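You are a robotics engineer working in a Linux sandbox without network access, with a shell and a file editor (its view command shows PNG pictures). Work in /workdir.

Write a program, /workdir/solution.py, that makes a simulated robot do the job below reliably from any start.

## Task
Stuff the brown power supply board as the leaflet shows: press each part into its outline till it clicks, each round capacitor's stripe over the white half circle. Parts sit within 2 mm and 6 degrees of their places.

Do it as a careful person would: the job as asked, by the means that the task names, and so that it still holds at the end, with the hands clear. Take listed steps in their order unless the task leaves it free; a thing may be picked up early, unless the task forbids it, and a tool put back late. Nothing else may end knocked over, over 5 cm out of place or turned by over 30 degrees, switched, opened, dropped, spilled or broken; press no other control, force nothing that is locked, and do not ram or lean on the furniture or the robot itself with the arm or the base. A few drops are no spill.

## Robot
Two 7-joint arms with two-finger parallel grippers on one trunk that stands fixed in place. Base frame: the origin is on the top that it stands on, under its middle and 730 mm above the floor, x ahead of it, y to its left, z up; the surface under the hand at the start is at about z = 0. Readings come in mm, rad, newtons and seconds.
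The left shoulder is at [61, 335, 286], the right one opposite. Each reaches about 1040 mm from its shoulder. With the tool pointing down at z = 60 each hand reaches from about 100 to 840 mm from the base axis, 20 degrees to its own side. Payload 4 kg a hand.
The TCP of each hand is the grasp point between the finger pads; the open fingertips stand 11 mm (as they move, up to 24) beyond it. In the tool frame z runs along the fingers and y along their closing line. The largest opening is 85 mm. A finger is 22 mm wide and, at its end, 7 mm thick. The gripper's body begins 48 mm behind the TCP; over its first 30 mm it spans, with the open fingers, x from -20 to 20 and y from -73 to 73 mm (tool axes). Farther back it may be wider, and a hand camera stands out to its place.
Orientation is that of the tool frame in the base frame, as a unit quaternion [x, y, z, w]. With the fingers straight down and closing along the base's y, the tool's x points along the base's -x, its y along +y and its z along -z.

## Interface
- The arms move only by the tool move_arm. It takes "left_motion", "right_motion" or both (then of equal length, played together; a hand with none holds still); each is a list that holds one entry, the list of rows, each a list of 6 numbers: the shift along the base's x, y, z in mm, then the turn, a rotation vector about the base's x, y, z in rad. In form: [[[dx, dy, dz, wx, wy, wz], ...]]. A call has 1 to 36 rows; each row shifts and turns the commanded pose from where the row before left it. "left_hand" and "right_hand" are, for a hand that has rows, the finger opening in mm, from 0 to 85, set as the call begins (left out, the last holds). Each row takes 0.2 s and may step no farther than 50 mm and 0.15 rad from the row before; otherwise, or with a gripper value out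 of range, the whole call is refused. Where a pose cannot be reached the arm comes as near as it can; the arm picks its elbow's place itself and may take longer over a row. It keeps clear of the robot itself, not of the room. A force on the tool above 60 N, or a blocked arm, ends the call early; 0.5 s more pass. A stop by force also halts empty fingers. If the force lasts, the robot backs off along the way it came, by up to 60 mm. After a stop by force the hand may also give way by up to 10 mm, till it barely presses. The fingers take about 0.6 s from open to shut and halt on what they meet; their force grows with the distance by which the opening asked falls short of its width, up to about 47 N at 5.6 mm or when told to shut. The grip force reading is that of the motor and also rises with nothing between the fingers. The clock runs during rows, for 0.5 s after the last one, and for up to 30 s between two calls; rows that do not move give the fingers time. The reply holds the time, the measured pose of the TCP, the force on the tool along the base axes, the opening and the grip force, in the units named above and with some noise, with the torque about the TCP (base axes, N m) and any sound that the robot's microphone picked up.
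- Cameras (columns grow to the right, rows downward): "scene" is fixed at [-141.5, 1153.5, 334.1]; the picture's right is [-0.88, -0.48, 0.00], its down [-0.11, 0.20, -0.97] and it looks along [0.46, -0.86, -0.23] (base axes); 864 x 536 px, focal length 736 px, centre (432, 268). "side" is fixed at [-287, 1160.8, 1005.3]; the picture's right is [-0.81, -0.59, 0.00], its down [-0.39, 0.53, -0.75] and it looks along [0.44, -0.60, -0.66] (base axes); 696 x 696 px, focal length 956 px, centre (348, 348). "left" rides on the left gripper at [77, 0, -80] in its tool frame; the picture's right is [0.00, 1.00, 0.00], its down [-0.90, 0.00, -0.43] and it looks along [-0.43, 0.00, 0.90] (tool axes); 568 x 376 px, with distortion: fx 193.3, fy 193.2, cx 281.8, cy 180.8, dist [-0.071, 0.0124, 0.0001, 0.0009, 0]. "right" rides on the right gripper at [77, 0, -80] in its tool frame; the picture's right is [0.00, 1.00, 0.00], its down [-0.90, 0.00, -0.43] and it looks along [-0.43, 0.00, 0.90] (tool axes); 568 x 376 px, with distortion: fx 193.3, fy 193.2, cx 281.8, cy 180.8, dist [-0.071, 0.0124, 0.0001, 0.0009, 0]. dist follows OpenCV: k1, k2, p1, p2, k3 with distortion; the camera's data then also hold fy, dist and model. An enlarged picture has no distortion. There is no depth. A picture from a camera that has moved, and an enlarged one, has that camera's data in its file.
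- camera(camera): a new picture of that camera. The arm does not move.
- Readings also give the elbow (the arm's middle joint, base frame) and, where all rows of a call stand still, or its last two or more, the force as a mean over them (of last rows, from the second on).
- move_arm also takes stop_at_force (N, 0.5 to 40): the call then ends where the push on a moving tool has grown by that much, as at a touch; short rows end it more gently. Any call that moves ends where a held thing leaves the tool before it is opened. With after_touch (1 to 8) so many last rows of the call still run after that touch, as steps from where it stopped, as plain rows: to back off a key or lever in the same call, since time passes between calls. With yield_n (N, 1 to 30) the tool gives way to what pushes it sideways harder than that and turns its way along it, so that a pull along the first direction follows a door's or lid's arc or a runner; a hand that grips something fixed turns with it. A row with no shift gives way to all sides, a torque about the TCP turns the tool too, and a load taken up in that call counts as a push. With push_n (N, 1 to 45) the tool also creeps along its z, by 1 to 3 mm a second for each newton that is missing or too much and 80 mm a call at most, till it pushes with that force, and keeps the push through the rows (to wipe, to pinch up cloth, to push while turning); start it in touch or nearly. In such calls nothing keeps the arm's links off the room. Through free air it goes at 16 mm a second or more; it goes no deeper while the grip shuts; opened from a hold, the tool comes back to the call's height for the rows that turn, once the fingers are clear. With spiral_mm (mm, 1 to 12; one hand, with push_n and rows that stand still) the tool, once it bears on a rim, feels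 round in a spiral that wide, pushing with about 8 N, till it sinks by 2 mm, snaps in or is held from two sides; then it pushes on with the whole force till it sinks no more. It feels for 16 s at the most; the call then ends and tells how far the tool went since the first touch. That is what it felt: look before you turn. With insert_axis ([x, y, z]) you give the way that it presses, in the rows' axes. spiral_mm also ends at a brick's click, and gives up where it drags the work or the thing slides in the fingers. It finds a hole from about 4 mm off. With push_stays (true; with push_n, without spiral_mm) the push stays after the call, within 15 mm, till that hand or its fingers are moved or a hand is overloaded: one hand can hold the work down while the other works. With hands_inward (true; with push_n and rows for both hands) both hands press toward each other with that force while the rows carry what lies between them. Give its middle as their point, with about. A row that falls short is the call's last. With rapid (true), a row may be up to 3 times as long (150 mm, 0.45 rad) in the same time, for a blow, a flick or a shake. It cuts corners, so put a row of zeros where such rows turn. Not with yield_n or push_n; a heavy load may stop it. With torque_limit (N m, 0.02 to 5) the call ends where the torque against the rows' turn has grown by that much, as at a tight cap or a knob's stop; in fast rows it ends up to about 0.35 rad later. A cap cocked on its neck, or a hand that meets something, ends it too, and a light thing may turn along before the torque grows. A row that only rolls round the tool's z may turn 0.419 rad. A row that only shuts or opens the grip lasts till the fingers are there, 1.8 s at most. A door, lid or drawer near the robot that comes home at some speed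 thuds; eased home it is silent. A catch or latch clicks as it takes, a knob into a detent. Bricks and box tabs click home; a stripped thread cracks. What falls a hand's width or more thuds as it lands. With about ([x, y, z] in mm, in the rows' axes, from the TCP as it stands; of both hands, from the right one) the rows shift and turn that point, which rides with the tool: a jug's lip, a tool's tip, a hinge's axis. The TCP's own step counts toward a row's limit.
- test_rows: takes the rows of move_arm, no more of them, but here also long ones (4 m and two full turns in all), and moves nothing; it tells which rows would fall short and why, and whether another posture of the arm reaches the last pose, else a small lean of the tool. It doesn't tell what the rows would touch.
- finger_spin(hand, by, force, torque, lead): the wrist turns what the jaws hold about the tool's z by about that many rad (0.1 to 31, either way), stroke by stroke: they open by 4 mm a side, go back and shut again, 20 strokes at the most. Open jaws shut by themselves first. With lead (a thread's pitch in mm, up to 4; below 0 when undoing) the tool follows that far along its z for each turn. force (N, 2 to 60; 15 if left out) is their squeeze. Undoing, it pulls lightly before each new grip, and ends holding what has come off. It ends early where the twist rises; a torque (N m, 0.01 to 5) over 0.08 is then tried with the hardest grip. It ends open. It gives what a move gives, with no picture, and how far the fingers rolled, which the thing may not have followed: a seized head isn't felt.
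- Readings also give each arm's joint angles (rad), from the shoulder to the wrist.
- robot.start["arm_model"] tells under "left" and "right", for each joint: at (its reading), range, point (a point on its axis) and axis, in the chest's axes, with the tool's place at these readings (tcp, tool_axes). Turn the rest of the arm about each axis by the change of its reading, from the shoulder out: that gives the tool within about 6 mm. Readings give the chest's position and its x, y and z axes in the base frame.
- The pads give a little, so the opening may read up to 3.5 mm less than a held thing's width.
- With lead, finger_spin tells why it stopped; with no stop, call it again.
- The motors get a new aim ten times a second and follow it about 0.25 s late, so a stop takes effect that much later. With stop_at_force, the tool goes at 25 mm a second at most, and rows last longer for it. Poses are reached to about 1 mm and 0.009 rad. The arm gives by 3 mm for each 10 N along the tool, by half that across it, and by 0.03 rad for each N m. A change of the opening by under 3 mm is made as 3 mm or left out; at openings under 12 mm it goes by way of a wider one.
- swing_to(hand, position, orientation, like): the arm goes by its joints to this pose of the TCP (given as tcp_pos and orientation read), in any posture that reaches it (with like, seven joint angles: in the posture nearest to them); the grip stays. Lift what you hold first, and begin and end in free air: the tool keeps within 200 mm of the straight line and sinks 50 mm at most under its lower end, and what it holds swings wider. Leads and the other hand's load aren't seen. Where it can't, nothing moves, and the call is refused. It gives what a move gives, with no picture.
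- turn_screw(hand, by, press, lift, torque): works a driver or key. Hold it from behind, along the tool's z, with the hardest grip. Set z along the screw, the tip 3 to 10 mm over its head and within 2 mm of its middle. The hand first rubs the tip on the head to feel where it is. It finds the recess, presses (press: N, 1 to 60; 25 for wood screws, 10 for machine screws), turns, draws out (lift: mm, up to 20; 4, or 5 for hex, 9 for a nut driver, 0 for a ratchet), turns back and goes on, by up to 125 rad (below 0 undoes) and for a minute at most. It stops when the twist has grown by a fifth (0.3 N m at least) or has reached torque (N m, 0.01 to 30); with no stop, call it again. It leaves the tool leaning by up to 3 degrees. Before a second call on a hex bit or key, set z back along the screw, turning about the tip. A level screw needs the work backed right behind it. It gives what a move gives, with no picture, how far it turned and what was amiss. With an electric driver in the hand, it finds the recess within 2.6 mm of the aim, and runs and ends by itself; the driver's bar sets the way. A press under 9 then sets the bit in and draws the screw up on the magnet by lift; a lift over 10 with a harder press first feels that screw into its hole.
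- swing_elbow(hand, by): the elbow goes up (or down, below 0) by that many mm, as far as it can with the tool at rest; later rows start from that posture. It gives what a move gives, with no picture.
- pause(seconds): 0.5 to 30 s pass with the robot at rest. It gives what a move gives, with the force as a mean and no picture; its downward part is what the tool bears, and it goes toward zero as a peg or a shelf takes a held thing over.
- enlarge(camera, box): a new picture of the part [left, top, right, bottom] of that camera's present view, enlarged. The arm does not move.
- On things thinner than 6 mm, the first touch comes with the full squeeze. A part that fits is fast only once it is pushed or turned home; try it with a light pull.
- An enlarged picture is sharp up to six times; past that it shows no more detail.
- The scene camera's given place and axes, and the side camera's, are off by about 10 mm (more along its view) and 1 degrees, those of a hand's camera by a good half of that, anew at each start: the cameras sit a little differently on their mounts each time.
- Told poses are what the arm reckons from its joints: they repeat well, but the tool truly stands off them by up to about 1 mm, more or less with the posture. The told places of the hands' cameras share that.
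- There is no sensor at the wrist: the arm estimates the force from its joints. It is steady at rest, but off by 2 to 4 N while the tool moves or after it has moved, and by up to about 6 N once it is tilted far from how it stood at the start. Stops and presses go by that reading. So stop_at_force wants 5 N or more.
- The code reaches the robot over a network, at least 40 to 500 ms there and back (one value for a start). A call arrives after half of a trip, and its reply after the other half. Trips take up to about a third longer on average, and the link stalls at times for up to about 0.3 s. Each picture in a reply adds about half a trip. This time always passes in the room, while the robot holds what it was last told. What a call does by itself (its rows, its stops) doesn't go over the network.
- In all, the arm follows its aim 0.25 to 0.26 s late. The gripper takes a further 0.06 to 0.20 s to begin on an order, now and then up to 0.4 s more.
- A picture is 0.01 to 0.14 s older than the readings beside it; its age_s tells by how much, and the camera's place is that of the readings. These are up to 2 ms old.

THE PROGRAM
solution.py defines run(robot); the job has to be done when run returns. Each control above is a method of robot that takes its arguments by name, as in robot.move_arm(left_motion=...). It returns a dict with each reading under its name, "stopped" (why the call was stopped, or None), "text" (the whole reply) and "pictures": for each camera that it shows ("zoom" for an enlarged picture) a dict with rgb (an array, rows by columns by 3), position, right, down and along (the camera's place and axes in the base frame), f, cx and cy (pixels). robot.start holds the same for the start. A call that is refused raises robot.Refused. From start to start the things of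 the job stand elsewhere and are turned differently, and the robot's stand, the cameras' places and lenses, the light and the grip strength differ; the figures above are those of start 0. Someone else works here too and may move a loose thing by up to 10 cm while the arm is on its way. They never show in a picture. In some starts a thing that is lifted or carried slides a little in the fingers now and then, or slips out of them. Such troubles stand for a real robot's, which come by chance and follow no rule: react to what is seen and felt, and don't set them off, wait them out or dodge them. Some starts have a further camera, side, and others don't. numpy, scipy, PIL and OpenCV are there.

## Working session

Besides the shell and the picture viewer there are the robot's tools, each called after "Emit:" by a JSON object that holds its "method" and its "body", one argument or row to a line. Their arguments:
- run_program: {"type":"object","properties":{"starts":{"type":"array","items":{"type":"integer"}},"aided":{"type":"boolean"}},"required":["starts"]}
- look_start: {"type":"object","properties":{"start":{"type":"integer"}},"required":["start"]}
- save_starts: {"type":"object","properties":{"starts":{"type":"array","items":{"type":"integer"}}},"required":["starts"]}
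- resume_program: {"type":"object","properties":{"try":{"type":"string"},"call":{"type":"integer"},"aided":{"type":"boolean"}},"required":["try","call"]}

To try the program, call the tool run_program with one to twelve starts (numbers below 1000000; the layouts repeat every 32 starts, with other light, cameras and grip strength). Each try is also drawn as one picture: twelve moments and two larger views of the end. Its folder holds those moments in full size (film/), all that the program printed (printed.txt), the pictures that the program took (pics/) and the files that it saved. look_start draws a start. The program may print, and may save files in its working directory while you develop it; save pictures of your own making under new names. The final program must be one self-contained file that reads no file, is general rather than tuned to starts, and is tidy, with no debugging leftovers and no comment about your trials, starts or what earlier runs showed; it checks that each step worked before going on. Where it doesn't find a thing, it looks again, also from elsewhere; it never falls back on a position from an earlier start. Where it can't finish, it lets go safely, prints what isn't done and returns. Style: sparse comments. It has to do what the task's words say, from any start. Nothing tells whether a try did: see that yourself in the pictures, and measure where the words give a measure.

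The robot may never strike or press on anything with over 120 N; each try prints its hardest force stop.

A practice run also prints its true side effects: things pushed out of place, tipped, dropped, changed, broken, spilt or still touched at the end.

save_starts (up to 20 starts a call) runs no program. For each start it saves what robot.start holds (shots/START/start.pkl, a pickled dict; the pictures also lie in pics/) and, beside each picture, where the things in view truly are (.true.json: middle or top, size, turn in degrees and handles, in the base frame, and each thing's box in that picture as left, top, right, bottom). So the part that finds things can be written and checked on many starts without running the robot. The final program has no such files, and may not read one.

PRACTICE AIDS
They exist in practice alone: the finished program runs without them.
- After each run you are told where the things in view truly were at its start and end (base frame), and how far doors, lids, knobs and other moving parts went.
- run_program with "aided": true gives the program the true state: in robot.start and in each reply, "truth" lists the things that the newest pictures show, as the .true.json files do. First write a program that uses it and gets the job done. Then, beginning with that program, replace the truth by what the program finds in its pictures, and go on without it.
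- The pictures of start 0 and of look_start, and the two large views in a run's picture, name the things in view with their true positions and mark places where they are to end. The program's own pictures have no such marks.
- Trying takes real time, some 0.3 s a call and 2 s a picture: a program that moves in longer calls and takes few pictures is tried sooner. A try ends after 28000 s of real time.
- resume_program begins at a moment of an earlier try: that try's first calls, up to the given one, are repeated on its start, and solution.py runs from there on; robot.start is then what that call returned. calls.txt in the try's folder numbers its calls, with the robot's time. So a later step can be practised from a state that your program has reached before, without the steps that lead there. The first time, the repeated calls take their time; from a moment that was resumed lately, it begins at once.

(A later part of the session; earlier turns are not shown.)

```bash
cd /workdir && sed -n 1850,2149p tmp/final.py
```

```text
            stopped = rig.line(hand, shift(*by) @ start, pace=6, rest=0, stop_at_force=10)
            rig.holding(hand)
            return not stopped

        def comes_up():
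            return gets_to((rig.pose(hand) - start)[:3, 3] + 25 * Z)

        if gets_to(25 * hold.out) and hold.out[2] > 0.8 or comes_up():
            return
        for by in [] if self.bench.on_board(part.middle) else self.planner.slides(part, hold):
            gets_to((rig.pose(hand) - start)[:3, 3] * [1, 1, 0])
            if gets_to(by) and comes_up():
                return
        gets_to(0 * Z)
        zero = rig.force(hand)[2]
        for pull in (20, 20, 20, 30, 30, 40, 40):
            rig.step(hand, np.clip((pull + rig.force(hand)[2] - zero) / 3, 0, 7) * Z, pace=2, rest=18)
            rig.holding(hand)
            if (rig.pose(hand) - start)[2, 3] > 6 and comes_up():
                return
        rig.line(hand, start, pace=6, stop_at_force=10)
        raise Trouble('a part is caught')

    def revisit(self, part):
        """Looks anew where a part was, and notes it if it is there."""
        again = self.scout.inspect([key for key in KINDS if KINDS[key] is part.kind], part.middle)
        if again:
            again.moves, again.tried = part.moves, part.tried
        return again

    def drag(self, part):
        """Shifts a part that cannot be gripped where it lies."""
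        rig = self.rig
        self.bench.loose.remove(part)
        rig.focus, part.tried, part.moves = part.middle, [], part.moves + 1
        try:
            hand, goal, entry, by = self.planner.dragging(part)
            rig.fingers(hand, 0, rest=1)
            rig.travel(hand, entry)
            self.approach(hand, shift(z=-5) @ goal, -Z)
            rig.rows(hand, np.zeros((4, 6)), push_n=7)
            rig.step(hand, by, pace=3, push_n=7, stop_at_force=20)
            part.middle = part.middle + (rig.pose(hand) - goal)[:3, 3] * [0.8, 0.8, 0]
            self.rise(hand)
        finally:
            self.revisit(part)

    def put_down(self, hand, moves=0):
        """Lays a held part on a free spot that both hands reach."""
        rig, load = self.rig, self.rig.holding(hand)
        pose, entry = self.planner.resting(hand)
        rig.travel(hand, entry)
        part = Part(load.kind, pose)
        part.moves = moves
        self.approach(hand, shift(z=-4) @ pose @ inv(load.pose), -Z)
        rig.fingers(hand, rig.opening(hand) + 12)
        rig.load[hand] = None
        self.rise(hand)
        self.revisit(part)

    def measure(self, holder, views, twins=True):
        """Fits a held part to the other camera's views and the hand's own. Gives it as the other arm has it."""
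        rig, part = self.rig, self.held(holder)
        own = self.own_view(holder, part)
        own.slack = 1.2
        for view in views:
            view.slack = 0.3
        found = self.bench.track(views + [own], part, (2.5, 2.5, 2.5, 4, 4, 4), twins=twins)
        best = found[0]
        best.sure = best.score > SURE and lead(found) > 0.06
        if best.score > 0.3:
            rig.load[holder] = best.moved(inv(own.tool) @ shift(*-best.offset))
        return best

    def examine(self, holder, views=(), twins=True):
        """Looks at a held part with the other camera till it is sure which way round it is."""
        views, rig = list(views), self.rig
        for count in range(4):
            part = self.held(holder)
            wish = 0.6 * SIGHTS @ part.pose[:3, 2] - np.abs(SIGHTS @ part.pose[:3, 2]) + part.kind.round * np.abs(SIGHTS @ part.pose[:3, 1])
            if count or not views:
                own = View(None, 0, (0, 0), rig.pose(holder) @ rig.mount[holder])
                views.append(self.scout.another_look(part.middle, part.kind.reach + 6, views + [own], wish))
            seen = self.measure(holder, views, twins)
            if seen.sure:
                break
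        if seen.score < 0.3:
            raise Trouble('a held part is not made out')
        return views, seen

    def show(self, hand):
        """Holds a part up between the arms and measures how it sits in the fingers."""
        ways = slant(90 if hand == 'right' else -90, [0, 25, 50])
        self.rig.reach(hand, (aimed(ways, X, self.bench.clearing + 180 * Z)[:, None] @ turn(Z, range(0, 360, 30))).reshape(-1, 4, 4))
        self.examine(hand)

    def hand_over(self, giver, lasts):
        """Passes a part to the other hand, and gives that hand's hold."""
        rig, planner, taker = self.rig, self.planner, OTHER[giver]
        for _ in range(3):
            rig.travel(giver, planner.offer(self.hold(giver), lasts))
            views, part = self.examine(giver)
            for _ in range(3):
                last, entry = planner.taking(self.hold(giver), lasts, part)
                if last is None:
                    break
                if max(apart(rig.pose(taker), part.pose @ last.pose @ shift(z=-75))) < 12 and len(views) > 1:
                    return self.take(giver, last, part)
                rig.fingers(taker, last.opening, rest=1)
                rig.travel(taker, entry)
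                rig.call('pause', seconds=0.5)
                views.append(rig.glance(taker, part.middle, part.kind.reach + 6))
                part = self.measure(giver, views)
        raise Trouble('the hands do not meet')

    def take(self, giver, last, part):
        rig, taker, goal = self.rig, last.hand, part.pose @ last.pose
        rig.fingers(taker, last.opening, rest=1)
        if self.approach(taker, goal, goal[:3, 2]) > 1.5 or not self.grip(taker, last.width):
            rig.fingers(taker, last.opening)
            rig.step(taker, -70 * goal[:3, 2], pace=15)
            last.cost += 2
            raise Trouble('the taking hand did not get hold')
        rig.load[taker], rig.load[giver] = part.moved(inv(goal)), None
        rig.fingers(giver, rig.opening(giver) + 9)
        rig.step(giver, -25 * rig.pose(giver)[:3, 2], pace=6, rest=0)
        rig.step(giver, -45 * rig.pose(giver)[:3, 2], pace=15, rest=3)
        self.examine(taker, [rig.glance(giver, part.middle, part.kind.reach + 6)], twins=part.kind.round or not part.sure)
        return last

    def push(self, hand, most):
        """Presses straight down, harder step by step, till something snaps in or gives way."""
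        rig, start, zero = self.rig, self.rig.pose(hand), self.rig.force(hand)
        force, total, moved, by = 0 * Z, 0 * Z, 0 * Z, -2.2 * Z
        for _ in range(20):
            if 'snap' in rig.heard or force[2] > most or moved[2] < -5.5:
                break
            stopped = rig.step(hand, by, pace=2, rest=2)
            total, moved, force = total + by, (rig.pose(hand) - start)[:3, 3], rig.force(hand) - zero
            if stopped:
                return 'snap' in rig.heard
            # The arm gives more along the tool than across it; this keeps the force upright.
            by = 0.2 * force * [1, 1, 0] + (total - moved) * min(5.5 / max(force[2], 1), 1.5)
            by = by if by[2] < -1 else -2.2 * Z
        rig.step(hand, moved - total, pace=5)
        return 'snap' in rig.heard

    def feel(self, hand, seat, offset):
        """Sets a held part on its place and, if its pins miss the holes, feels for them. Tells whether they went in."""
        rig, above = self.rig, shift(*offset, PIN + 1.5) @ seat @ self.hold(hand).pose
        if self.approach(hand, above, -Z, guarded=22) > 2:
            return False
        rig.heard = ''
        rig.line(hand, shift(z=-PIN - 1) @ above, pace=1.1, rest=2, stop_at_force=5)
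        if 'snap' in rig.heard or (self.held(hand).pose - seat)[2, 3] < 1.5:
            return True
        rig.line(hand, above)
        stopped = rig.rows(hand, np.zeros((2, 6)), push_n=4, spiral_mm=3, insert_axis=[0, 0, -1]) or ''
        *aside, height = (self.held(hand).pose - seat)[:3, 3]
        return 'snap' in rig.heard or norm(aside) < 3.5 and height < (PIN + 0.5 if 'sank' in stopped else PIN / 2)

    def insert(self, hand, seat):
        rig, bench, kind = self.rig, self.bench, self.held(hand).kind
        for count, offset in enumerate([(0, 0), (0, 0), (0, 0), (2.5, 0), (-2.5, 0), (0, 2.5), (0, -2.5)]):
            if count in (1, 2):
                self.show(hand)
            hold = self.hold(hand, gap=0.5)
            (entry,), (cost,) = self.planner.entries(hand, seat @ hold.pose, -Z, (70, 100, 140), ease=0.18)
            if np.isinf(cost) or min(hold.gaps([p.solids[0] for p in bench.seated], seat)) < -0.5:
                raise Trouble('a part cannot be seated as it is held')
            rig.travel(hand, entry)
            far, angle = self.in_hand(hand).apart(self.held(hand))
            if (far < 1 and angle < 4 or count >= 2) and self.feel(hand, seat, offset):
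                break
            self.rise(hand)
        else:
            self.lacking = 0
            raise Trouble('the pins do not find their holes')
        if kind.round and 'snap' not in rig.heard:
            twist = twist_between(self.in_hand(hand).pose, seat)
            if abs(twist) > 1.2:
                rig.line(hand, seat @ turn(Z, np.clip(twist, -8, 8)) @ inv(seat) @ rig.pose(hand), rest=2)
        home, lean = self.push(hand, 30), rig.pose(hand)[:3, :3]
        rig.load[hand] = None
        rig.fingers(hand, rig.opening(hand) + 5)
        self.rise(hand)
        self.confirm(hand, Part(kind, seat), home, lean)

    def confirm(self, hand, part, home, lean):
        """Notes a part as seated if it has clicked, or does under a harder press, and its stripe is where it belongs."""
        bench, view = self.bench, self.own_view(hand, part)
        found = bench.track([view], part, (1.5, 1.5, 0.8, 2, 2, 2), twins=part.kind.round)
        seen = found[0]
        turned = part.kind.round and seen.score > SURE and lead(found) > 0.1 and abs(twist_between(seen.pose, part.pose)) > 5.3
        if turned or not home and (seen.score < 0.3 or seen.apart(part)[0] > 6 or not self.press(hand, seen, lean)):
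            if not self.revisit(part) and seen.score > SURE:
                bench.loose.append(seen)
            raise Trouble('a part did not click home as it should')
        bench.seated.append(part)
        self.rig.room = bench.room()

    def press(self, hand, part, lean):
        """Presses a part home with the tips of the shut fingers."""
        rig = self.rig
        rig.fingers(hand, 0)
        top = apply(part.pose, np.r_[part.kind.pins.mean(0), part.kind.high[2]])
        goal = frame(lean, top - lowest_tip(frame(lean)) - 5 * Z)
        home = self.approach(hand, goal, -Z) < 9 and self.push(hand, 50)
        self.rise(hand)
        return home

    def choose(self, kind, lasts):
        """The part to move next, one of this kind or one that is in the way, and the hold for it, if there is one."""
        bench, scout, planner = self.bench, self.scout, self.planner
        scout.search(lambda: len(scout.lacking()) <= self.lacking, rounds=3)
        if not scout.search(lambda: any(p.kind is kind for p in bench.loose)):
            raise Hopeless(f'a {kind.name} was not found')
        self.lacking = len(scout.lacking())
        strays = [p for p in bench.loose if bench.on_board(p.middle)]
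        wanted, options = strays[:1] or [p for p in bench.loose if p.kind is kind], []
        for part in wanted:
            hold = len(part.tried) < 4 and planner.plan(part, lasts if part.kind is kind else [])
            options += [(part, hold)] if hold else []
            if hold and hold.cost < 3:
                break
        if options:
            return min(options, key=lambda o: o[1].cost)
        # Where dragging has not freed a part on the board, even a seated neighbour has to make room.
        stuck = wanted[0]
        others = bench.loose + bench.seated * (stuck in strays and stuck.moves > 1)
        for part in sorted(others, key=lambda p: p.solids[0].distance(stuck.middle)):
            hold = part not in wanted and part.solids[0].distance(stuck.middle) < 50 and planner.plan(part, [])
            if hold:
                return part, hold
        return stuck, None

    def todo(self):
        taken = [p.pose[:3, 3] for p in self.bench.seated] if self.bench else []
        return [slot for slot in SLOTS if not any(norm(at - self.bench.seat(slot)[:3, 3]) < 1 for at in taken)]

    def stuff(self, slot):
        rig, kind, seat = self.rig, KINDS[slot[0]], self.bench.seat(slot)
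        lasts = self.planner.last_holds(kind, seat)
        for _ in range(20):
            try:
                self.recover()
                part, hold = self.choose(kind, lasts)
                if hold is None:
                    self.drag(part)
                    continue
                self.pick(part, hold)
                if hold.aim == 'move':
                    self.put_down(hold.hand, part.moves + 1)
                    continue
                if hold.aim == 'give':
                    hold = self.hand_over(hold.hand, lasts)
                else:
                    self.show(hold.hand)
                hold.cost += 1
                return self.insert(hold.hand, hold.seat)
            except (Trouble, rig.robot.Refused) as trouble:
                reason = trouble
        raise Hopeless(f'a {kind.name} could not be seated ({reason})')

    def recover(self):
        """Leaves both hands empty and in free air."""
        for hand in HANDS:
            self.rise(hand)
        for hand in HANDS:
            if self.rig.load[hand]:
                self.put_down(hand)

    def finish(self):
        """Lets go of what is held and takes the hands away."""
        rig = self.rig
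        for _ in range(3):
            with suppress(Trouble, rig.robot.Refused):
                self.recover()
                for hand in HANDS:
                    rig.park(hand)
                return
        for hand in HANDS:
            if rig.load[hand]:
                rig.step(hand, -rig.pose(hand)[2, 3] * Z, stop_at_force=7)
                rig.fingers(hand, rig.opening(hand) + 12)
                self.rise(hand)


def run(robot):
    job = Job(Rig(robot))
    try:
        job.prepare()
        for _ in range(2 * len(SLOTS)):
            if job.todo():
                job.stuff(job.todo()[0])
    except Exception as trouble:
        print(f'Stopped: {trouble}.')
    finally:
        job.finish()
    print('Not seated: ' + ', '.join(KINDS[slot[0]].name for slot in job.todo()) if job.todo() else 'All parts are seated.')
```

```bash
cd /workdir && python3 dev/final.py solution.py && python3 -c "import solution; print('ok')" && md5sum solution.py && ls
```

```text
2149 lines, longest 145
ok
f5d9b6fab19186163f98368293fc685b  solution.py
build.sh
dev
pics
runs
shots
solution.py
src
start0
tmp
```

Emit:
{"method": "run_program", "body": {
  "starts": [22,23,24,25,26,27,28,29,30,31]
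}}

```text
start 22: the program ran to its end; ended at 2983 s after 1476 calls; force stops 0; side effects: none; picture: runs/040_start22/film.png
truly, at the start (base frame, mm): short white header middle [209.0, -182.0, 5.0], turned -148.0 degrees; long cream header middle [433.0, 372.0, 5.0], turned 136.0 degrees; blue relay middle [218.0, 387.0, 8.0], turned -79.0 degrees; yellow block capacitor middle [394.0, -146.0, 11.0], turned 0.0 degrees; yellow block capacitor middle [270.0, 454.0, 7.0], turned 1.0 degrees; red dipped capacitor middle [124.0, 415.0, 6.0], turned 12.0 degrees; red dipped capacitor middle [131.0, 570.0, 6.0], turned -117.0 degrees; black round capacitor middle [236.0, 128.0, 6.0], turned 46.0 degrees; black round capacitor middle [470.0, 302.0, 6.0], turned 16.0 degrees; green round capacitor middle [509.0, 516.0, 8.0], turned -45.0 degrees; green round capacitor middle [212.0, 335.0, 8.0], turned 143.0 degrees; green round capacitor middle [475.0, -198.0, 8.0], turned -164.0 degrees; copper line choke middle [341.0, 633.0, 9.0], turned 79.0 degrees; copper line choke middle [208.0, 629.0, 9.0], turned 96.0 degrees; small teal transformer middle [175.0, -141.0, 10.0], turned 30.0 degrees; large yellow transformer middle [350.0, 90.0, 17.0], turned 127.0 degrees
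truly, at the end (base frame, mm): short white header middle [379.0, 418.0, 34.0], turned -90.0 degrees; long cream header middle [261.0, 213.0, 34.0], turned 91.0 degrees; blue relay middle [327.0, 414.0, 36.0], turned -90.0 degrees; yellow block capacitor middle [379.0, 382.0, 38.0], turned -90.0 degrees; yellow block capacitor middle [327.0, 376.0, 38.0], turned -90.0 degrees; red dipped capacitor middle [269.0, 328.0, 37.0], turned -90.0 degrees; red dipped capacitor middle [269.0, 412.0, 37.0], turned 90.0 degrees; black round capacitor middle [303.0, 242.0, 38.0], turned -89.0 degrees; black round capacitor middle [265.0, 255.0, 38.0], turned -91.0 degrees; green round capacitor middle [339.0, 207.0, 41.0], turned -91.0 degrees; green round capacitor middle [303.0, 207.0, 41.0], turned -90.0 degrees; green round capacitor middle [339.0, 242.0, 41.0], turned -90.0 degrees; copper line choke middle [377.0, 341.0, 40.0], turned -90.0 degrees; copper line choke middle [327.0, 336.0, 40.0], turned -90.0 degrees; small teal transformer middle [269.0, 290.0, 38.0], turned -90.0 degrees; large yellow transformer middle [324.0, 287.0, 43.0], turned -90.0 degrees
All parts are seated.

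start 23: the program ran to its end; ended at 2940 s after 1425 calls; force stops 0; side effects: none; picture: runs/040_start23/film.png
truly, at the start (base frame, mm): short white header middle [464.0, 171.0, 5.0], turned -171.0 degrees; long cream header middle [144.0, 425.0, 5.0], turned 58.0 degrees; blue relay middle [508.0, 481.0, 8.0], turned 28.0 degrees; yellow block capacitor middle [347.0, 147.0, 6.0], turned 112.0 degrees; yellow block capacitor middle [290.0, 657.0, 6.0], turned 69.0 degrees; red dipped capacitor middle [571.0, 487.0, 6.0], turned -36.0 degrees; red dipped capacitor middle [202.0, 294.0, 6.0], turned 41.0 degrees; black round capacitor middle [250.0, 127.0, 6.0], turned 116.0 degrees; black round capacitor middle [70.0, -135.0, 6.0], turned -131.0 degrees; green round capacitor middle [147.0, 267.0, 8.0], turned -88.0 degrees; green round capacitor middle [421.0, 660.0, 8.0], turned 20.0 degrees; green round capacitor middle [384.0, -188.0, 8.0], turned -107.0 degrees; copper line choke middle [561.0, 582.0, 9.0], turned -17.0 degrees; copper line choke middle [425.0, 343.0, 9.0], turned -2.0 degrees; small teal transformer middle [382.0, 27.0, 10.0], turned 169.0 degrees; large yellow transformer middle [332.0, -189.0, 18.0], turned -85.0 degrees
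truly, at the end (base frame, mm): short white header middle [379.0, 418.0, 34.0], turned -90.0 degrees; long cream header middle [261.0, 213.0, 34.0], turned 90.0 degrees; blue relay middle [327.0, 414.0, 36.0], turned -90.0 degrees; yellow block capacitor middle [379.0, 382.0, 38.0], turned -91.0 degrees; yellow block capacitor middle [327.0, 376.0, 38.0], turned -89.0 degrees; red dipped capacitor middle [269.0, 328.0, 37.0], turned 90.0 degrees; red dipped capacitor middle [269.0, 412.0, 37.0], turned 90.0 degrees; black round capacitor middle [265.0, 255.0, 38.0], turned -89.0 degrees; black round capacitor middle [303.0, 242.0, 38.0], turned -89.0 degrees; green round capacitor middle [339.0, 207.0, 41.0], turned -90.0 degrees; green round capacitor middle [339.0, 242.0, 41.0], turned -90.0 degrees; green round capacitor middle [303.0, 207.0, 41.0], turned -90.0 degrees; copper line choke middle [377.0, 341.0, 40.0], turned -90.0 degrees; copper line choke middle [327.0, 336.0, 40.0], turned -91.0 degrees; small teal transformer middle [269.0, 290.0, 38.0], turned -90.0 degrees; large yellow transformer middle [324.0, 287.0, 43.0], turned -90.0 degrees
All parts are seated.

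start 24: the program ran to its end; ended at 3928 s after 1709 calls; force stops 0; side effects: none; picture: runs/040_start24/film.png
truly, at the start (base frame, mm): short white header middle [562.0, -100.0, 5.0], turned -19.0 degrees; long cream header middle [321.0, 533.0, 5.0], turned -5.0 degrees; blue relay middle [433.0, 250.0, 8.0], turned 120.0 degrees; yellow block capacitor middle [189.0, 23.0, 6.0], turned 64.0 degrees; yellow block capacitor middle [154.0, 220.0, 6.0], turned 100.0 degrees; red dipped capacitor middle [385.0, 351.0, 9.0], turned 78.0 degrees; red dipped capacitor middle [154.0, 438.0, 6.0], turned -117.0 degrees; black round capacitor middle [623.0, -167.0, 6.0], turned 50.0 degrees; black round capacitor middle [361.0, -277.0, 6.0], turned 81.0 degrees; green round capacitor middle [144.0, 368.0, 8.0], turned 163.0 degrees; green round capacitor middle [558.0, 487.0, 8.0], turned -136.0 degrees; green round capacitor middle [155.0, -166.0, 8.0], turned -147.0 degrees; copper line choke middle [207.0, 266.0, 9.0], turned -154.0 degrees; copper line choke middle [456.0, 522.0, 12.0], turned -116.0 degrees; small teal transformer middle [300.0, 56.0, 10.0], turned 145.0 degrees; large yellow transformer middle [403.0, -18.0, 17.0], turned 20.0 degrees
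truly, at the end (base frame, mm): short white header middle [379.0, 318.0, 34.0], turned 90.0 degrees; long cream header middle [261.0, 113.0, 34.0], turned 90.0 degrees; blue relay middle [327.0, 314.0, 36.0], turned -90.0 degrees; yellow block capacitor middle [327.0, 276.0, 38.0], turned 90.0 degrees; yellow block capacitor middle [379.0, 282.0, 38.0], turned 91.0 degrees; red dipped capacitor middle [269.0, 228.0, 37.0], turned 90.0 degrees; red dipped capacitor middle [269.0, 312.0, 37.0], turned -90.0 degrees; black round capacitor middle [303.0, 142.0, 38.0], turned -90.0 degrees; black round capacitor middle [265.0, 155.0, 38.0], turned -90.0 degrees; green round capacitor middle [303.0, 107.0, 41.0], turned -90.0 degrees; green round capacitor middle [339.0, 107.0, 41.0], turned -90.0 degrees; green round capacitor middle [339.0, 142.0, 41.0], turned -90.0 degrees; copper line choke middle [327.0, 236.0, 40.0], turned 90.0 degrees; copper line choke middle [377.0, 241.0, 40.0], turned -90.0 degrees; small teal transformer middle [269.0, 190.0, 38.0], turned -90.0 degrees; large yellow transformer middle [324.0, 187.0, 43.0], turned -91.0 degrees
All parts are seated.

start 25: the program ran to its end; ended at 2536 s after 1371 calls; force stops 0; side effects: none; picture: runs/040_start25/film.png
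truly, at the start (base frame, mm): short white header middle [307.0, 68.0, 5.0], turned -143.0 degrees; long cream header middle [59.0, 445.0, 5.0], turned 0.0 degrees; blue relay middle [118.0, 398.0, 8.0], turned -118.0 degrees; yellow block capacitor middle [126.0, 25.0, 6.0], turned 68.0 degrees; yellow block capacitor middle [435.0, 544.0, 23.0], turned 27.0 degrees; red dipped capacitor middle [403.0, 360.0, 6.0], turned 108.0 degrees; red dipped capacitor middle [303.0, 571.0, 6.0], turned -5.0 degrees; black round capacitor middle [306.0, 121.0, 6.0], turned 10.0 degrees; black round capacitor middle [294.0, 27.0, 6.0], turned 161.0 degrees; green round capacitor middle [406.0, 187.0, 8.0], turned 100.0 degrees; green round capacitor middle [360.0, 574.0, 8.0], turned -145.0 degrees; green round capacitor middle [393.0, 87.0, 8.0], turned -21.0 degrees; copper line choke middle [247.0, 592.0, 9.0], turned 108.0 degrees; copper line choke middle [397.0, 308.0, 9.0], turned -127.0 degrees; small teal transformer middle [417.0, 222.0, 10.0], turned 180.0 degrees; large yellow transformer middle [397.0, 16.0, 17.0], turned 97.0 degrees
truly, at the end (base frame, mm): short white header middle [307.0, 68.0, 5.0], turned -143.0 degrees; long cream header middle [211.0, 163.0, 34.0], turned 90.0 degrees; blue relay middle [277.0, 364.0, 36.0], turned -89.0 degrees; yellow block capacitor middle [126.0, 25.0, 6.0], turned 68.0 degrees; yellow block capacitor middle [435.0, 544.0, 23.0], turned 27.0 degrees; red dipped capacitor middle [403.0, 360.0, 6.0], turned 108.0 degrees; red dipped capacitor middle [303.0, 571.0, 6.0], turned -5.0 degrees; black round capacitor middle [306.0, 121.0, 6.0], turned 10.0 degrees; black round capacitor middle [294.0, 27.0, 6.0],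 turned 161.0 degrees; green round capacitor middle [406.0, 187.0, 8.0], turned 100.0 degrees; green round capacitor middle [360.0, 574.0, 8.0], turned -145.0 degrees; green round capacitor middle [393.0, 87.0, 8.0], turned -21.0 degrees; copper line choke middle [247.0, 592.0, 9.0], turned 108.0 degrees; copper line choke middle [397.0, 308.0, 9.0], turned -127.0 degrees; small teal transformer middle [417.0, 222.0, 10.0], turned 180.0 degrees; large yellow transformer middle [410.0, 8.0, 17.0], turned 81.0 degrees
Stopped: a short white header was not found.
Not seated: short white header, red dipped capacitor, red dipped capacitor, yellow block capacitor, yellow block capacitor, green round capacitor, green round capacitor, green round capacitor, black round capacitor, black round capacitor, copper line choke, copper line choke, large yellow transformer, small teal transformer, big brown round capacitor, finned heat sink, finned heat sink

start 26: the program ran to its end; ended at 3231 s after 1447 calls; force stops 0; side effects: none; picture: runs/040_start26/film.png
truly, at the start (base frame, mm): short white header middle [367.0, 44.0, 5.0], turned -39.0 degrees; long cream header middle [201.0, 488.0, 8.0], turned -85.0 degrees; blue relay middle [477.0, 425.0, 8.0], turned 63.0 degrees; yellow block capacitor middle [358.0, 111.0, 6.0], turned -5.0 degrees; yellow block capacitor middle [630.0, 545.0, 6.0], turned -27.0 degrees; red dipped capacitor middle [440.0, 404.0, 8.0], turned 50.0 degrees; red dipped capacitor middle [356.0, 158.0, 6.0], turned 141.0 degrees; black round capacitor middle [106.0, 211.0, 6.0], turned 94.0 degrees; black round capacitor middle [418.0, 148.0, 6.0], turned 115.0 degrees; green round capacitor middle [429.0, 325.0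, 8.0], turned 116.0 degrees; green round capacitor middle [349.0, 641.0, 8.0], turned -103.0 degrees; green round capacitor middle [504.0, -158.0, 8.0], turned -33.0 degrees; copper line choke middle [539.0, 500.0, 9.0], turned -65.0 degrees; copper line choke middle [470.0, 322.0, 9.0], turned 43.0 degrees; small teal transformer middle [293.0, 86.0, 10.0], turned -161.0 degrees; large yellow transformer middle [364.0, -194.0, 17.0], turned 30.0 degrees
truly, at the end (base frame, mm): short white header middle [379.0, 418.0, 34.0], turned -90.0 degrees; long cream header middle [261.0, 213.0, 34.0], turned 90.0 degrees; blue relay middle [327.0, 414.0, 36.0], turned -90.0 degrees; yellow block capacitor middle [327.0, 376.0, 38.0], turned 91.0 degrees; yellow block capacitor middle [379.0, 382.0, 38.0], turned 90.0 degrees; red dipped capacitor middle [269.0, 328.0, 37.0], turned 89.0 degrees; red dipped capacitor middle [269.0, 412.0, 37.0], turned -90.0 degrees; black round capacitor middle [303.0, 242.0, 38.0], turned -90.0 degrees; black round capacitor middle [265.0, 255.0, 38.0], turned -91.0 degrees; green round capacitor middle [303.0, 207.0, 41.0], turned -90.0 degrees; green round capacitor middle [339.0, 207.0, 41.0], turned -90.0 degrees; green round capacitor middle [339.0, 242.0, 41.0], turned -90.0 degrees; copper line choke middle [327.0, 336.0, 40.0], turned -90.0 degrees; copper line choke middle [377.0, 341.0, 40.0], turned 90.0 degrees; small teal transformer middle [269.0, 290.0, 38.0], turned -90.0 degrees; large yellow transformer middle [324.0, 287.0, 43.0], turned -90.0 degrees
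All parts are seated.

start 27: the program ran to its end; ended at 3040 s after 1565 calls; force stops 0; side effects: none; picture: runs/040_start27/film.png
truly, at the start (base frame, mm): short white header middle [196.0, 252.0, 5.0], turned 8.0 degrees; long cream header middle [294.0, 595.0, 19.0], turned -141.0 degrees; blue relay middle [242.0, 555.0, 10.0], turned 4.0 degrees; yellow block capacitor middle [369.0, 257.0, 6.0], turned -138.0 degrees; yellow block capacitor middle [114.0, 648.0, 6.0], turned 51.0 degrees; red dipped capacitor middle [499.0, 762.0, 6.0], turned 166.0 degrees; red dipped capacitor middle [181.0, 417.0, 6.0], turned 146.0 degrees; black round capacitor middle [428.0, -80.0, 6.0], turned 88.0 degrees; black round capacitor middle [470.0, 260.0, 6.0], turned 34.0 degrees; green round capacitor middle [413.0, 597.0, 26.0], turned -4.0 degrees; green round capacitor middle [559.0, 582.0, 8.0], turned 66.0 degrees; green round capacitor middle [201.0, 297.0, 8.0], turned 19.0 degrees; copper line choke middle [454.0, 423.0, 9.0], turned 148.0 degrees; copper line choke middle [455.0, 721.0, 9.0], turned -91.0 degrees; small teal transformer middle [441.0, 332.0, 10.0], turned 133.0 degrees; large yellow transformer middle [424.0, -105.0, 17.0], turned -103.0 degrees
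truly, at the end (base frame, mm): short white header middle [379.0, 518.0, 34.0], turned 89.0 degrees; long cream header middle [261.0, 313.0, 34.0], turned 90.0 degrees; blue relay middle [327.0, 514.0, 36.0], turned -90.0 degrees; yellow block capacitor middle [327.0, 476.0, 38.0], turned -90.0 degrees; yellow block capacitor middle [379.0, 482.0, 38.0], turned -91.0 degrees; red dipped capacitor middle [269.0, 512.0, 37.0], turned 91.0 degrees; red dipped capacitor middle [269.0, 428.0, 37.0], turned -90.0 degrees; black round capacitor middle [265.0, 355.0, 38.0], turned -90.0 degrees; black round capacitor middle [303.0, 342.0, 38.0], turned -90.0 degrees; green round capacitor middle [303.0, 307.0, 41.0], turned -90.0 degrees; green round capacitor middle [339.0, 307.0, 41.0], turned -91.0 degrees; green round capacitor middle [339.0, 342.0, 41.0], turned -91.0 degrees; copper line choke middle [377.0, 441.0, 40.0], turned -91.0 degrees; copper line choke middle [327.0, 436.0, 40.0], turned 90.0 degrees; small teal transformer middle [269.0, 390.0, 38.0], turned -90.0 degrees; large yellow transformer middle [324.0, 387.0, 43.0], turned -90.0 degrees
All parts are seated.

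start 28: the program ran to its end; ended at 3237 s after 1497 calls; force stops 0; side effects: none; picture: runs/040_start28/film.png
truly, at the start (base frame, mm): short white header middle [284.0, 114.0, 5.0], turned 118.0 degrees; long cream header middle [468.0, 407.0, 5.0], turned -4.0 degrees; blue relay middle [449.0, 619.0, 8.0], turned -148.0 degrees; yellow block capacitor middle [313.0, -247.0, 6.0], turned -166.0 degrees; yellow block capacitor middle [275.0, 456.0, 19.0], turned -45.0 degrees; red dipped capacitor middle [651.0, 519.0, 6.0], turned -95.0 degrees; red dipped capacitor middle [435.0, 297.0, 6.0], turned 141.0 degrees; black round capacitor middle [508.0, -205.0, 6.0], turned 24.0 degrees; black round capacitor middle [455.0, 116.0, 6.0], turned 64.0 degrees; green round capacitor middle [263.0, 629.0, 8.0], turned 74.0 degrees; green round capacitor middle [459.0, 446.0, 8.0], turned -106.0 degrees; green round capacitor middle [152.0, -9.0, 8.0], turned 74.0 degrees; copper line choke middle [553.0, 490.0, 9.0], turned -102.0 degrees; copper line choke middle [361.0, 634.0, 9.0], turned 74.0 degrees; small teal transformer middle [408.0, 55.0, 10.0], turned 24.0 degrees; large yellow transformer middle [560.0, -126.0, 17.0], turned -175.0 degrees
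truly, at the end (base frame, mm): short white header middle [379.0, 418.0, 34.0], turned 90.0 degrees; long cream header middle [261.0, 213.0, 34.0], turned 90.0 degrees; blue relay middle [327.0, 414.0, 36.0], turned -89.0 degrees; yellow block capacitor middle [379.0, 382.0, 38.0], turned -90.0 degrees; yellow block capacitor middle [327.0, 376.0, 38.0], turned -88.0 degrees; red dipped capacitor middle [269.0, 412.0, 37.0], turned 90.0 degrees; red dipped capacitor middle [269.0, 328.0, 37.0], turned 90.0 degrees; black round capacitor middle [303.0, 242.0, 38.0], turned -91.0 degrees; black round capacitor middle [265.0, 255.0, 38.0], turned -91.0 degrees; green round capacitor middle [339.0, 207.0, 41.0], turned -91.0 degrees; green round capacitor middle [303.0, 207.0, 41.0], turned -90.0 degrees; green round capacitor middle [339.0, 242.0, 41.0], turned -90.0 degrees; copper line choke middle [377.0, 341.0, 40.0], turned -90.0 degrees; copper line choke middle [327.0, 336.0, 40.0], turned 90.0 degrees; small teal transformer middle [269.0, 290.0, 38.0], turned -89.0 degrees; large yellow transformer middle [324.0, 287.0, 43.0], turned -90.0 degrees
All parts are seated.

start 29: the program ran to its end; ended at 3179 s after 1595 calls; force stops 0; side effects: none; picture: runs/040_start29/film.png
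truly, at the start (base frame, mm): short white header middle [304.0, -166.0, 5.0], turned -68.0 degrees; long cream header middle [91.0, 446.0, 5.0], turned 132.0 degrees; blue relay middle [280.0, 654.0, 8.0], turned -171.0 degrees; yellow block capacitor middle [361.0, 26.0, 6.0], turned -10.0 degrees; yellow block capacitor middle [438.0, 328.0, 6.0], turned -48.0 degrees; red dipped capacitor middle [205.0, 552.0, 9.0], turned -159.0 degrees; red dipped capacitor middle [554.0, 575.0, 6.0], turned -69.0 degrees; black round capacitor middle [188.0, -193.0, 6.0], turned 105.0 degrees; black round capacitor middle [164.0, -101.0, 6.0], turned -80.0 degrees; green round capacitor middle [470.0, 416.0, 8.0], turned 0.0 degrees; green round capacitor middle [193.0, 362.0, 8.0], turned -36.0 degrees; green round capacitor middle [566.0, -35.0, 8.0], turned 75.0 degrees; copper line choke middle [166.0, 610.0, 9.0], turned -83.0 degrees; copper line choke middle [223.0, 452.0, 12.0], turned -70.0 degrees; small teal transformer middle [410.0, -173.0, 10.0], turned 0.0 degrees; large yellow transformer middle [330.0, 99.0, 17.0], turned -145.0 degrees
truly, at the end (base frame, mm): short white header middle [379.0, 418.0, 34.0], turned -90.0 degrees; long cream header middle [261.0, 213.0, 34.0], turned -91.0 degrees; blue relay middle [327.0, 414.0, 36.0], turned -90.0 degrees; yellow block capacitor middle [327.0, 376.0, 38.0], turned -90.0 degrees; yellow block capacitor middle [379.0, 382.0, 38.0], turned 90.0 degrees; red dipped capacitor middle [269.0, 328.0, 37.0], turned 90.0 degrees; red dipped capacitor middle [269.0, 412.0, 37.0], turned -90.0 degrees; black round capacitor middle [303.0, 242.0, 38.0], turned -91.0 degrees; black round capacitor middle [265.0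, 255.0, 38.0], turned -90.0 degrees; green round capacitor middle [339.0, 242.0, 41.0], turned -90.0 degrees; green round capacitor middle [339.0, 207.0, 41.0], turned -91.0 degrees; green round capacitor middle [303.0, 207.0, 41.0], turned -90.0 degrees; copper line choke middle [377.0, 341.0, 40.0], turned 90.0 degrees; copper line choke middle [327.0, 336.0, 40.0], turned -90.0 degrees; small teal transformer middle [269.0, 290.0, 38.0], turned -91.0 degrees; large yellow transformer middle [324.0, 287.0, 43.0], turned -90.0 degrees
All parts are seated.

start 30: the program ran to its end; ended at 3026 s after 1486 calls; force stops 0; side effects: none; picture: runs/040_start30/film.png
truly, at the start (base frame, mm): short white header middle [87.0, 195.0, 5.0], turned -84.0 degrees; long cream header middle [351.0, 176.0, 5.0], turned 68.0 degrees; blue relay middle [412.0, 547.0, 8.0], turned 80.0 degrees; yellow block capacitor middle [179.0, -8.0, 6.0], turned -124.0 degrees; yellow block capacitor middle [230.0, 557.0, 6.0], turned 29.0 degrees; red dipped capacitor middle [248.0, 352.0, 9.0], turned 88.0 degrees; red dipped capacitor middle [372.0, 351.0, 7.0], turned -34.0 degrees; black round capacitor middle [269.0, -267.0, 6.0], turned -147.0 degrees; black round capacitor middle [259.0, -4.0, 6.0], turned -54.0 degrees; green round capacitor middle [342.0, 264.0, 8.0], turned -141.0 degrees; green round capacitor middle [67.0, 498.0, 8.0], turned 18.0 degrees; green round capacitor middle [212.0, -294.0, 8.0], turned 0.0 degrees; copper line choke middle [101.0, 247.0, 9.0], turned -83.0 degrees; copper line choke middle [301.0, 355.0, 14.0], turned -95.0 degrees; small teal transformer middle [81.0, 135.0, 10.0], turned 105.0 degrees; large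 yellow transformer middle [131.0, 52.0, 17.0], turned -109.0 degrees
truly, at the end (base frame, mm): short white header middle [279.0, 318.0, 34.0], turned 90.0 degrees; long cream header middle [161.0, 113.0, 34.0], turned 89.0 degrees; blue relay middle [227.0, 314.0, 36.0], turned -90.0 degrees; yellow block capacitor middle [279.0, 282.0, 38.0], turned 90.0 degrees; yellow block capacitor middle [227.0, 276.0, 38.0], turned 90.0 degrees; red dipped capacitor middle [169.0, 228.0, 37.0], turned 89.0 degrees; red dipped capacitor middle [169.0, 312.0, 37.0], turned 90.0 degrees; black round capacitor middle [203.0, 142.0, 38.0], turned -91.0 degrees; black round capacitor middle [165.0, 155.0, 38.0], turned -90.0 degrees; green round capacitor middle [239.0, 142.0, 41.0], turned -89.0 degrees; green round capacitor middle [203.0, 107.0, 41.0], turned -90.0 degrees; green round capacitor middle [239.0, 107.0, 41.0], turned -91.0 degrees; copper line choke middle [277.0, 241.0, 40.0], turned -90.0 degrees; copper line choke middle [227.0, 236.0, 40.0], turned 90.0 degrees; small teal transformer middle [169.0, 190.0, 38.0], turned -90.0 degrees; large yellow transformer middle [224.0, 187.0, 43.0], turned -90.0 degrees
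All parts are seated.

start 31: the program ran to its end; ended at 2943 s after 1404 calls; force stops 0; side effects: none; picture: runs/040_start31/film.png
truly, at the start (base frame, mm): short white header middle [331.0, 154.0, 5.0], turned -20.0 degrees; long cream header middle [449.0, 316.0, 5.0], turned -4.0 degrees; blue relay middle [196.0, 529.0, 8.0], turned -116.0 degrees; yellow block capacitor middle [199.0, 149.0, 6.0], turned 178.0 degrees; yellow block capacitor middle [158.0, 307.0, 6.0], turned -145.0 degrees; red dipped capacitor middle [470.0, 366.0, 6.0], turned 108.0 degrees; red dipped capacitor middle [181.0, 362.0, 6.0], turned -49.0 degrees; black round capacitor middle [528.0, -84.0, 6.0], turned -6.0 degrees; black round capacitor middle [457.0, 135.0, 6.0], turned 108.0 degrees; green round capacitor middle [198.0, 234.0, 8.0], turned 115.0 degrees; green round capacitor middle [244.0, 625.0, 8.0], turned -7.0 degrees; green round capacitor middle [393.0, 24.0, 8.0], turned -95.0 degrees; copper line choke middle [182.0, 580.0, 9.0], turned 97.0 degrees; copper line choke middle [348.0, 621.0, 10.0], turned 152.0 degrees; small teal transformer middle [475.0, -188.0, 10.0], turned -14.0 degrees; large yellow transformer middle [356.0, -231.0, 17.0], turned -54.0 degrees
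truly, at the end (base frame, mm): short white header middle [379.0, 418.0, 34.0], turned -90.0 degrees; long cream header middle [261.0, 213.0, 34.0], turned 90.0 degrees; blue relay middle [327.0, 414.0, 36.0], turned -90.0 degrees; yellow block capacitor middle [379.0, 382.0, 38.0], turned -90.0 degrees; yellow block capacitor middle [327.0, 376.0, 38.0], turned -91.0 degrees; red dipped capacitor middle [269.0, 412.0, 37.0], turned -90.0 degrees; red dipped capacitor middle [269.0, 328.0, 37.0], turned 90.0 degrees; black round capacitor middle [303.0, 242.0, 38.0], turned -90.0 degrees; black round capacitor middle [265.0, 255.0, 38.0], turned -90.0 degrees; green round capacitor middle [303.0, 207.0, 41.0], turned -89.0 degrees; green round capacitor middle [339.0, 207.0, 41.0], turned -90.0 degrees; green round capacitor middle [339.0, 242.0, 41.0], turned -90.0 degrees; copper line choke middle [377.0, 341.0, 40.0], turned -90.0 degrees; copper line choke middle [327.0, 336.0, 40.0], turned 90.0 degrees; small teal transformer middle [269.0, 290.0, 38.0], turned -90.0 degrees; large yellow transformer middle [324.0, 287.0, 43.0], turned -90.0 degrees
All parts are seated.
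```

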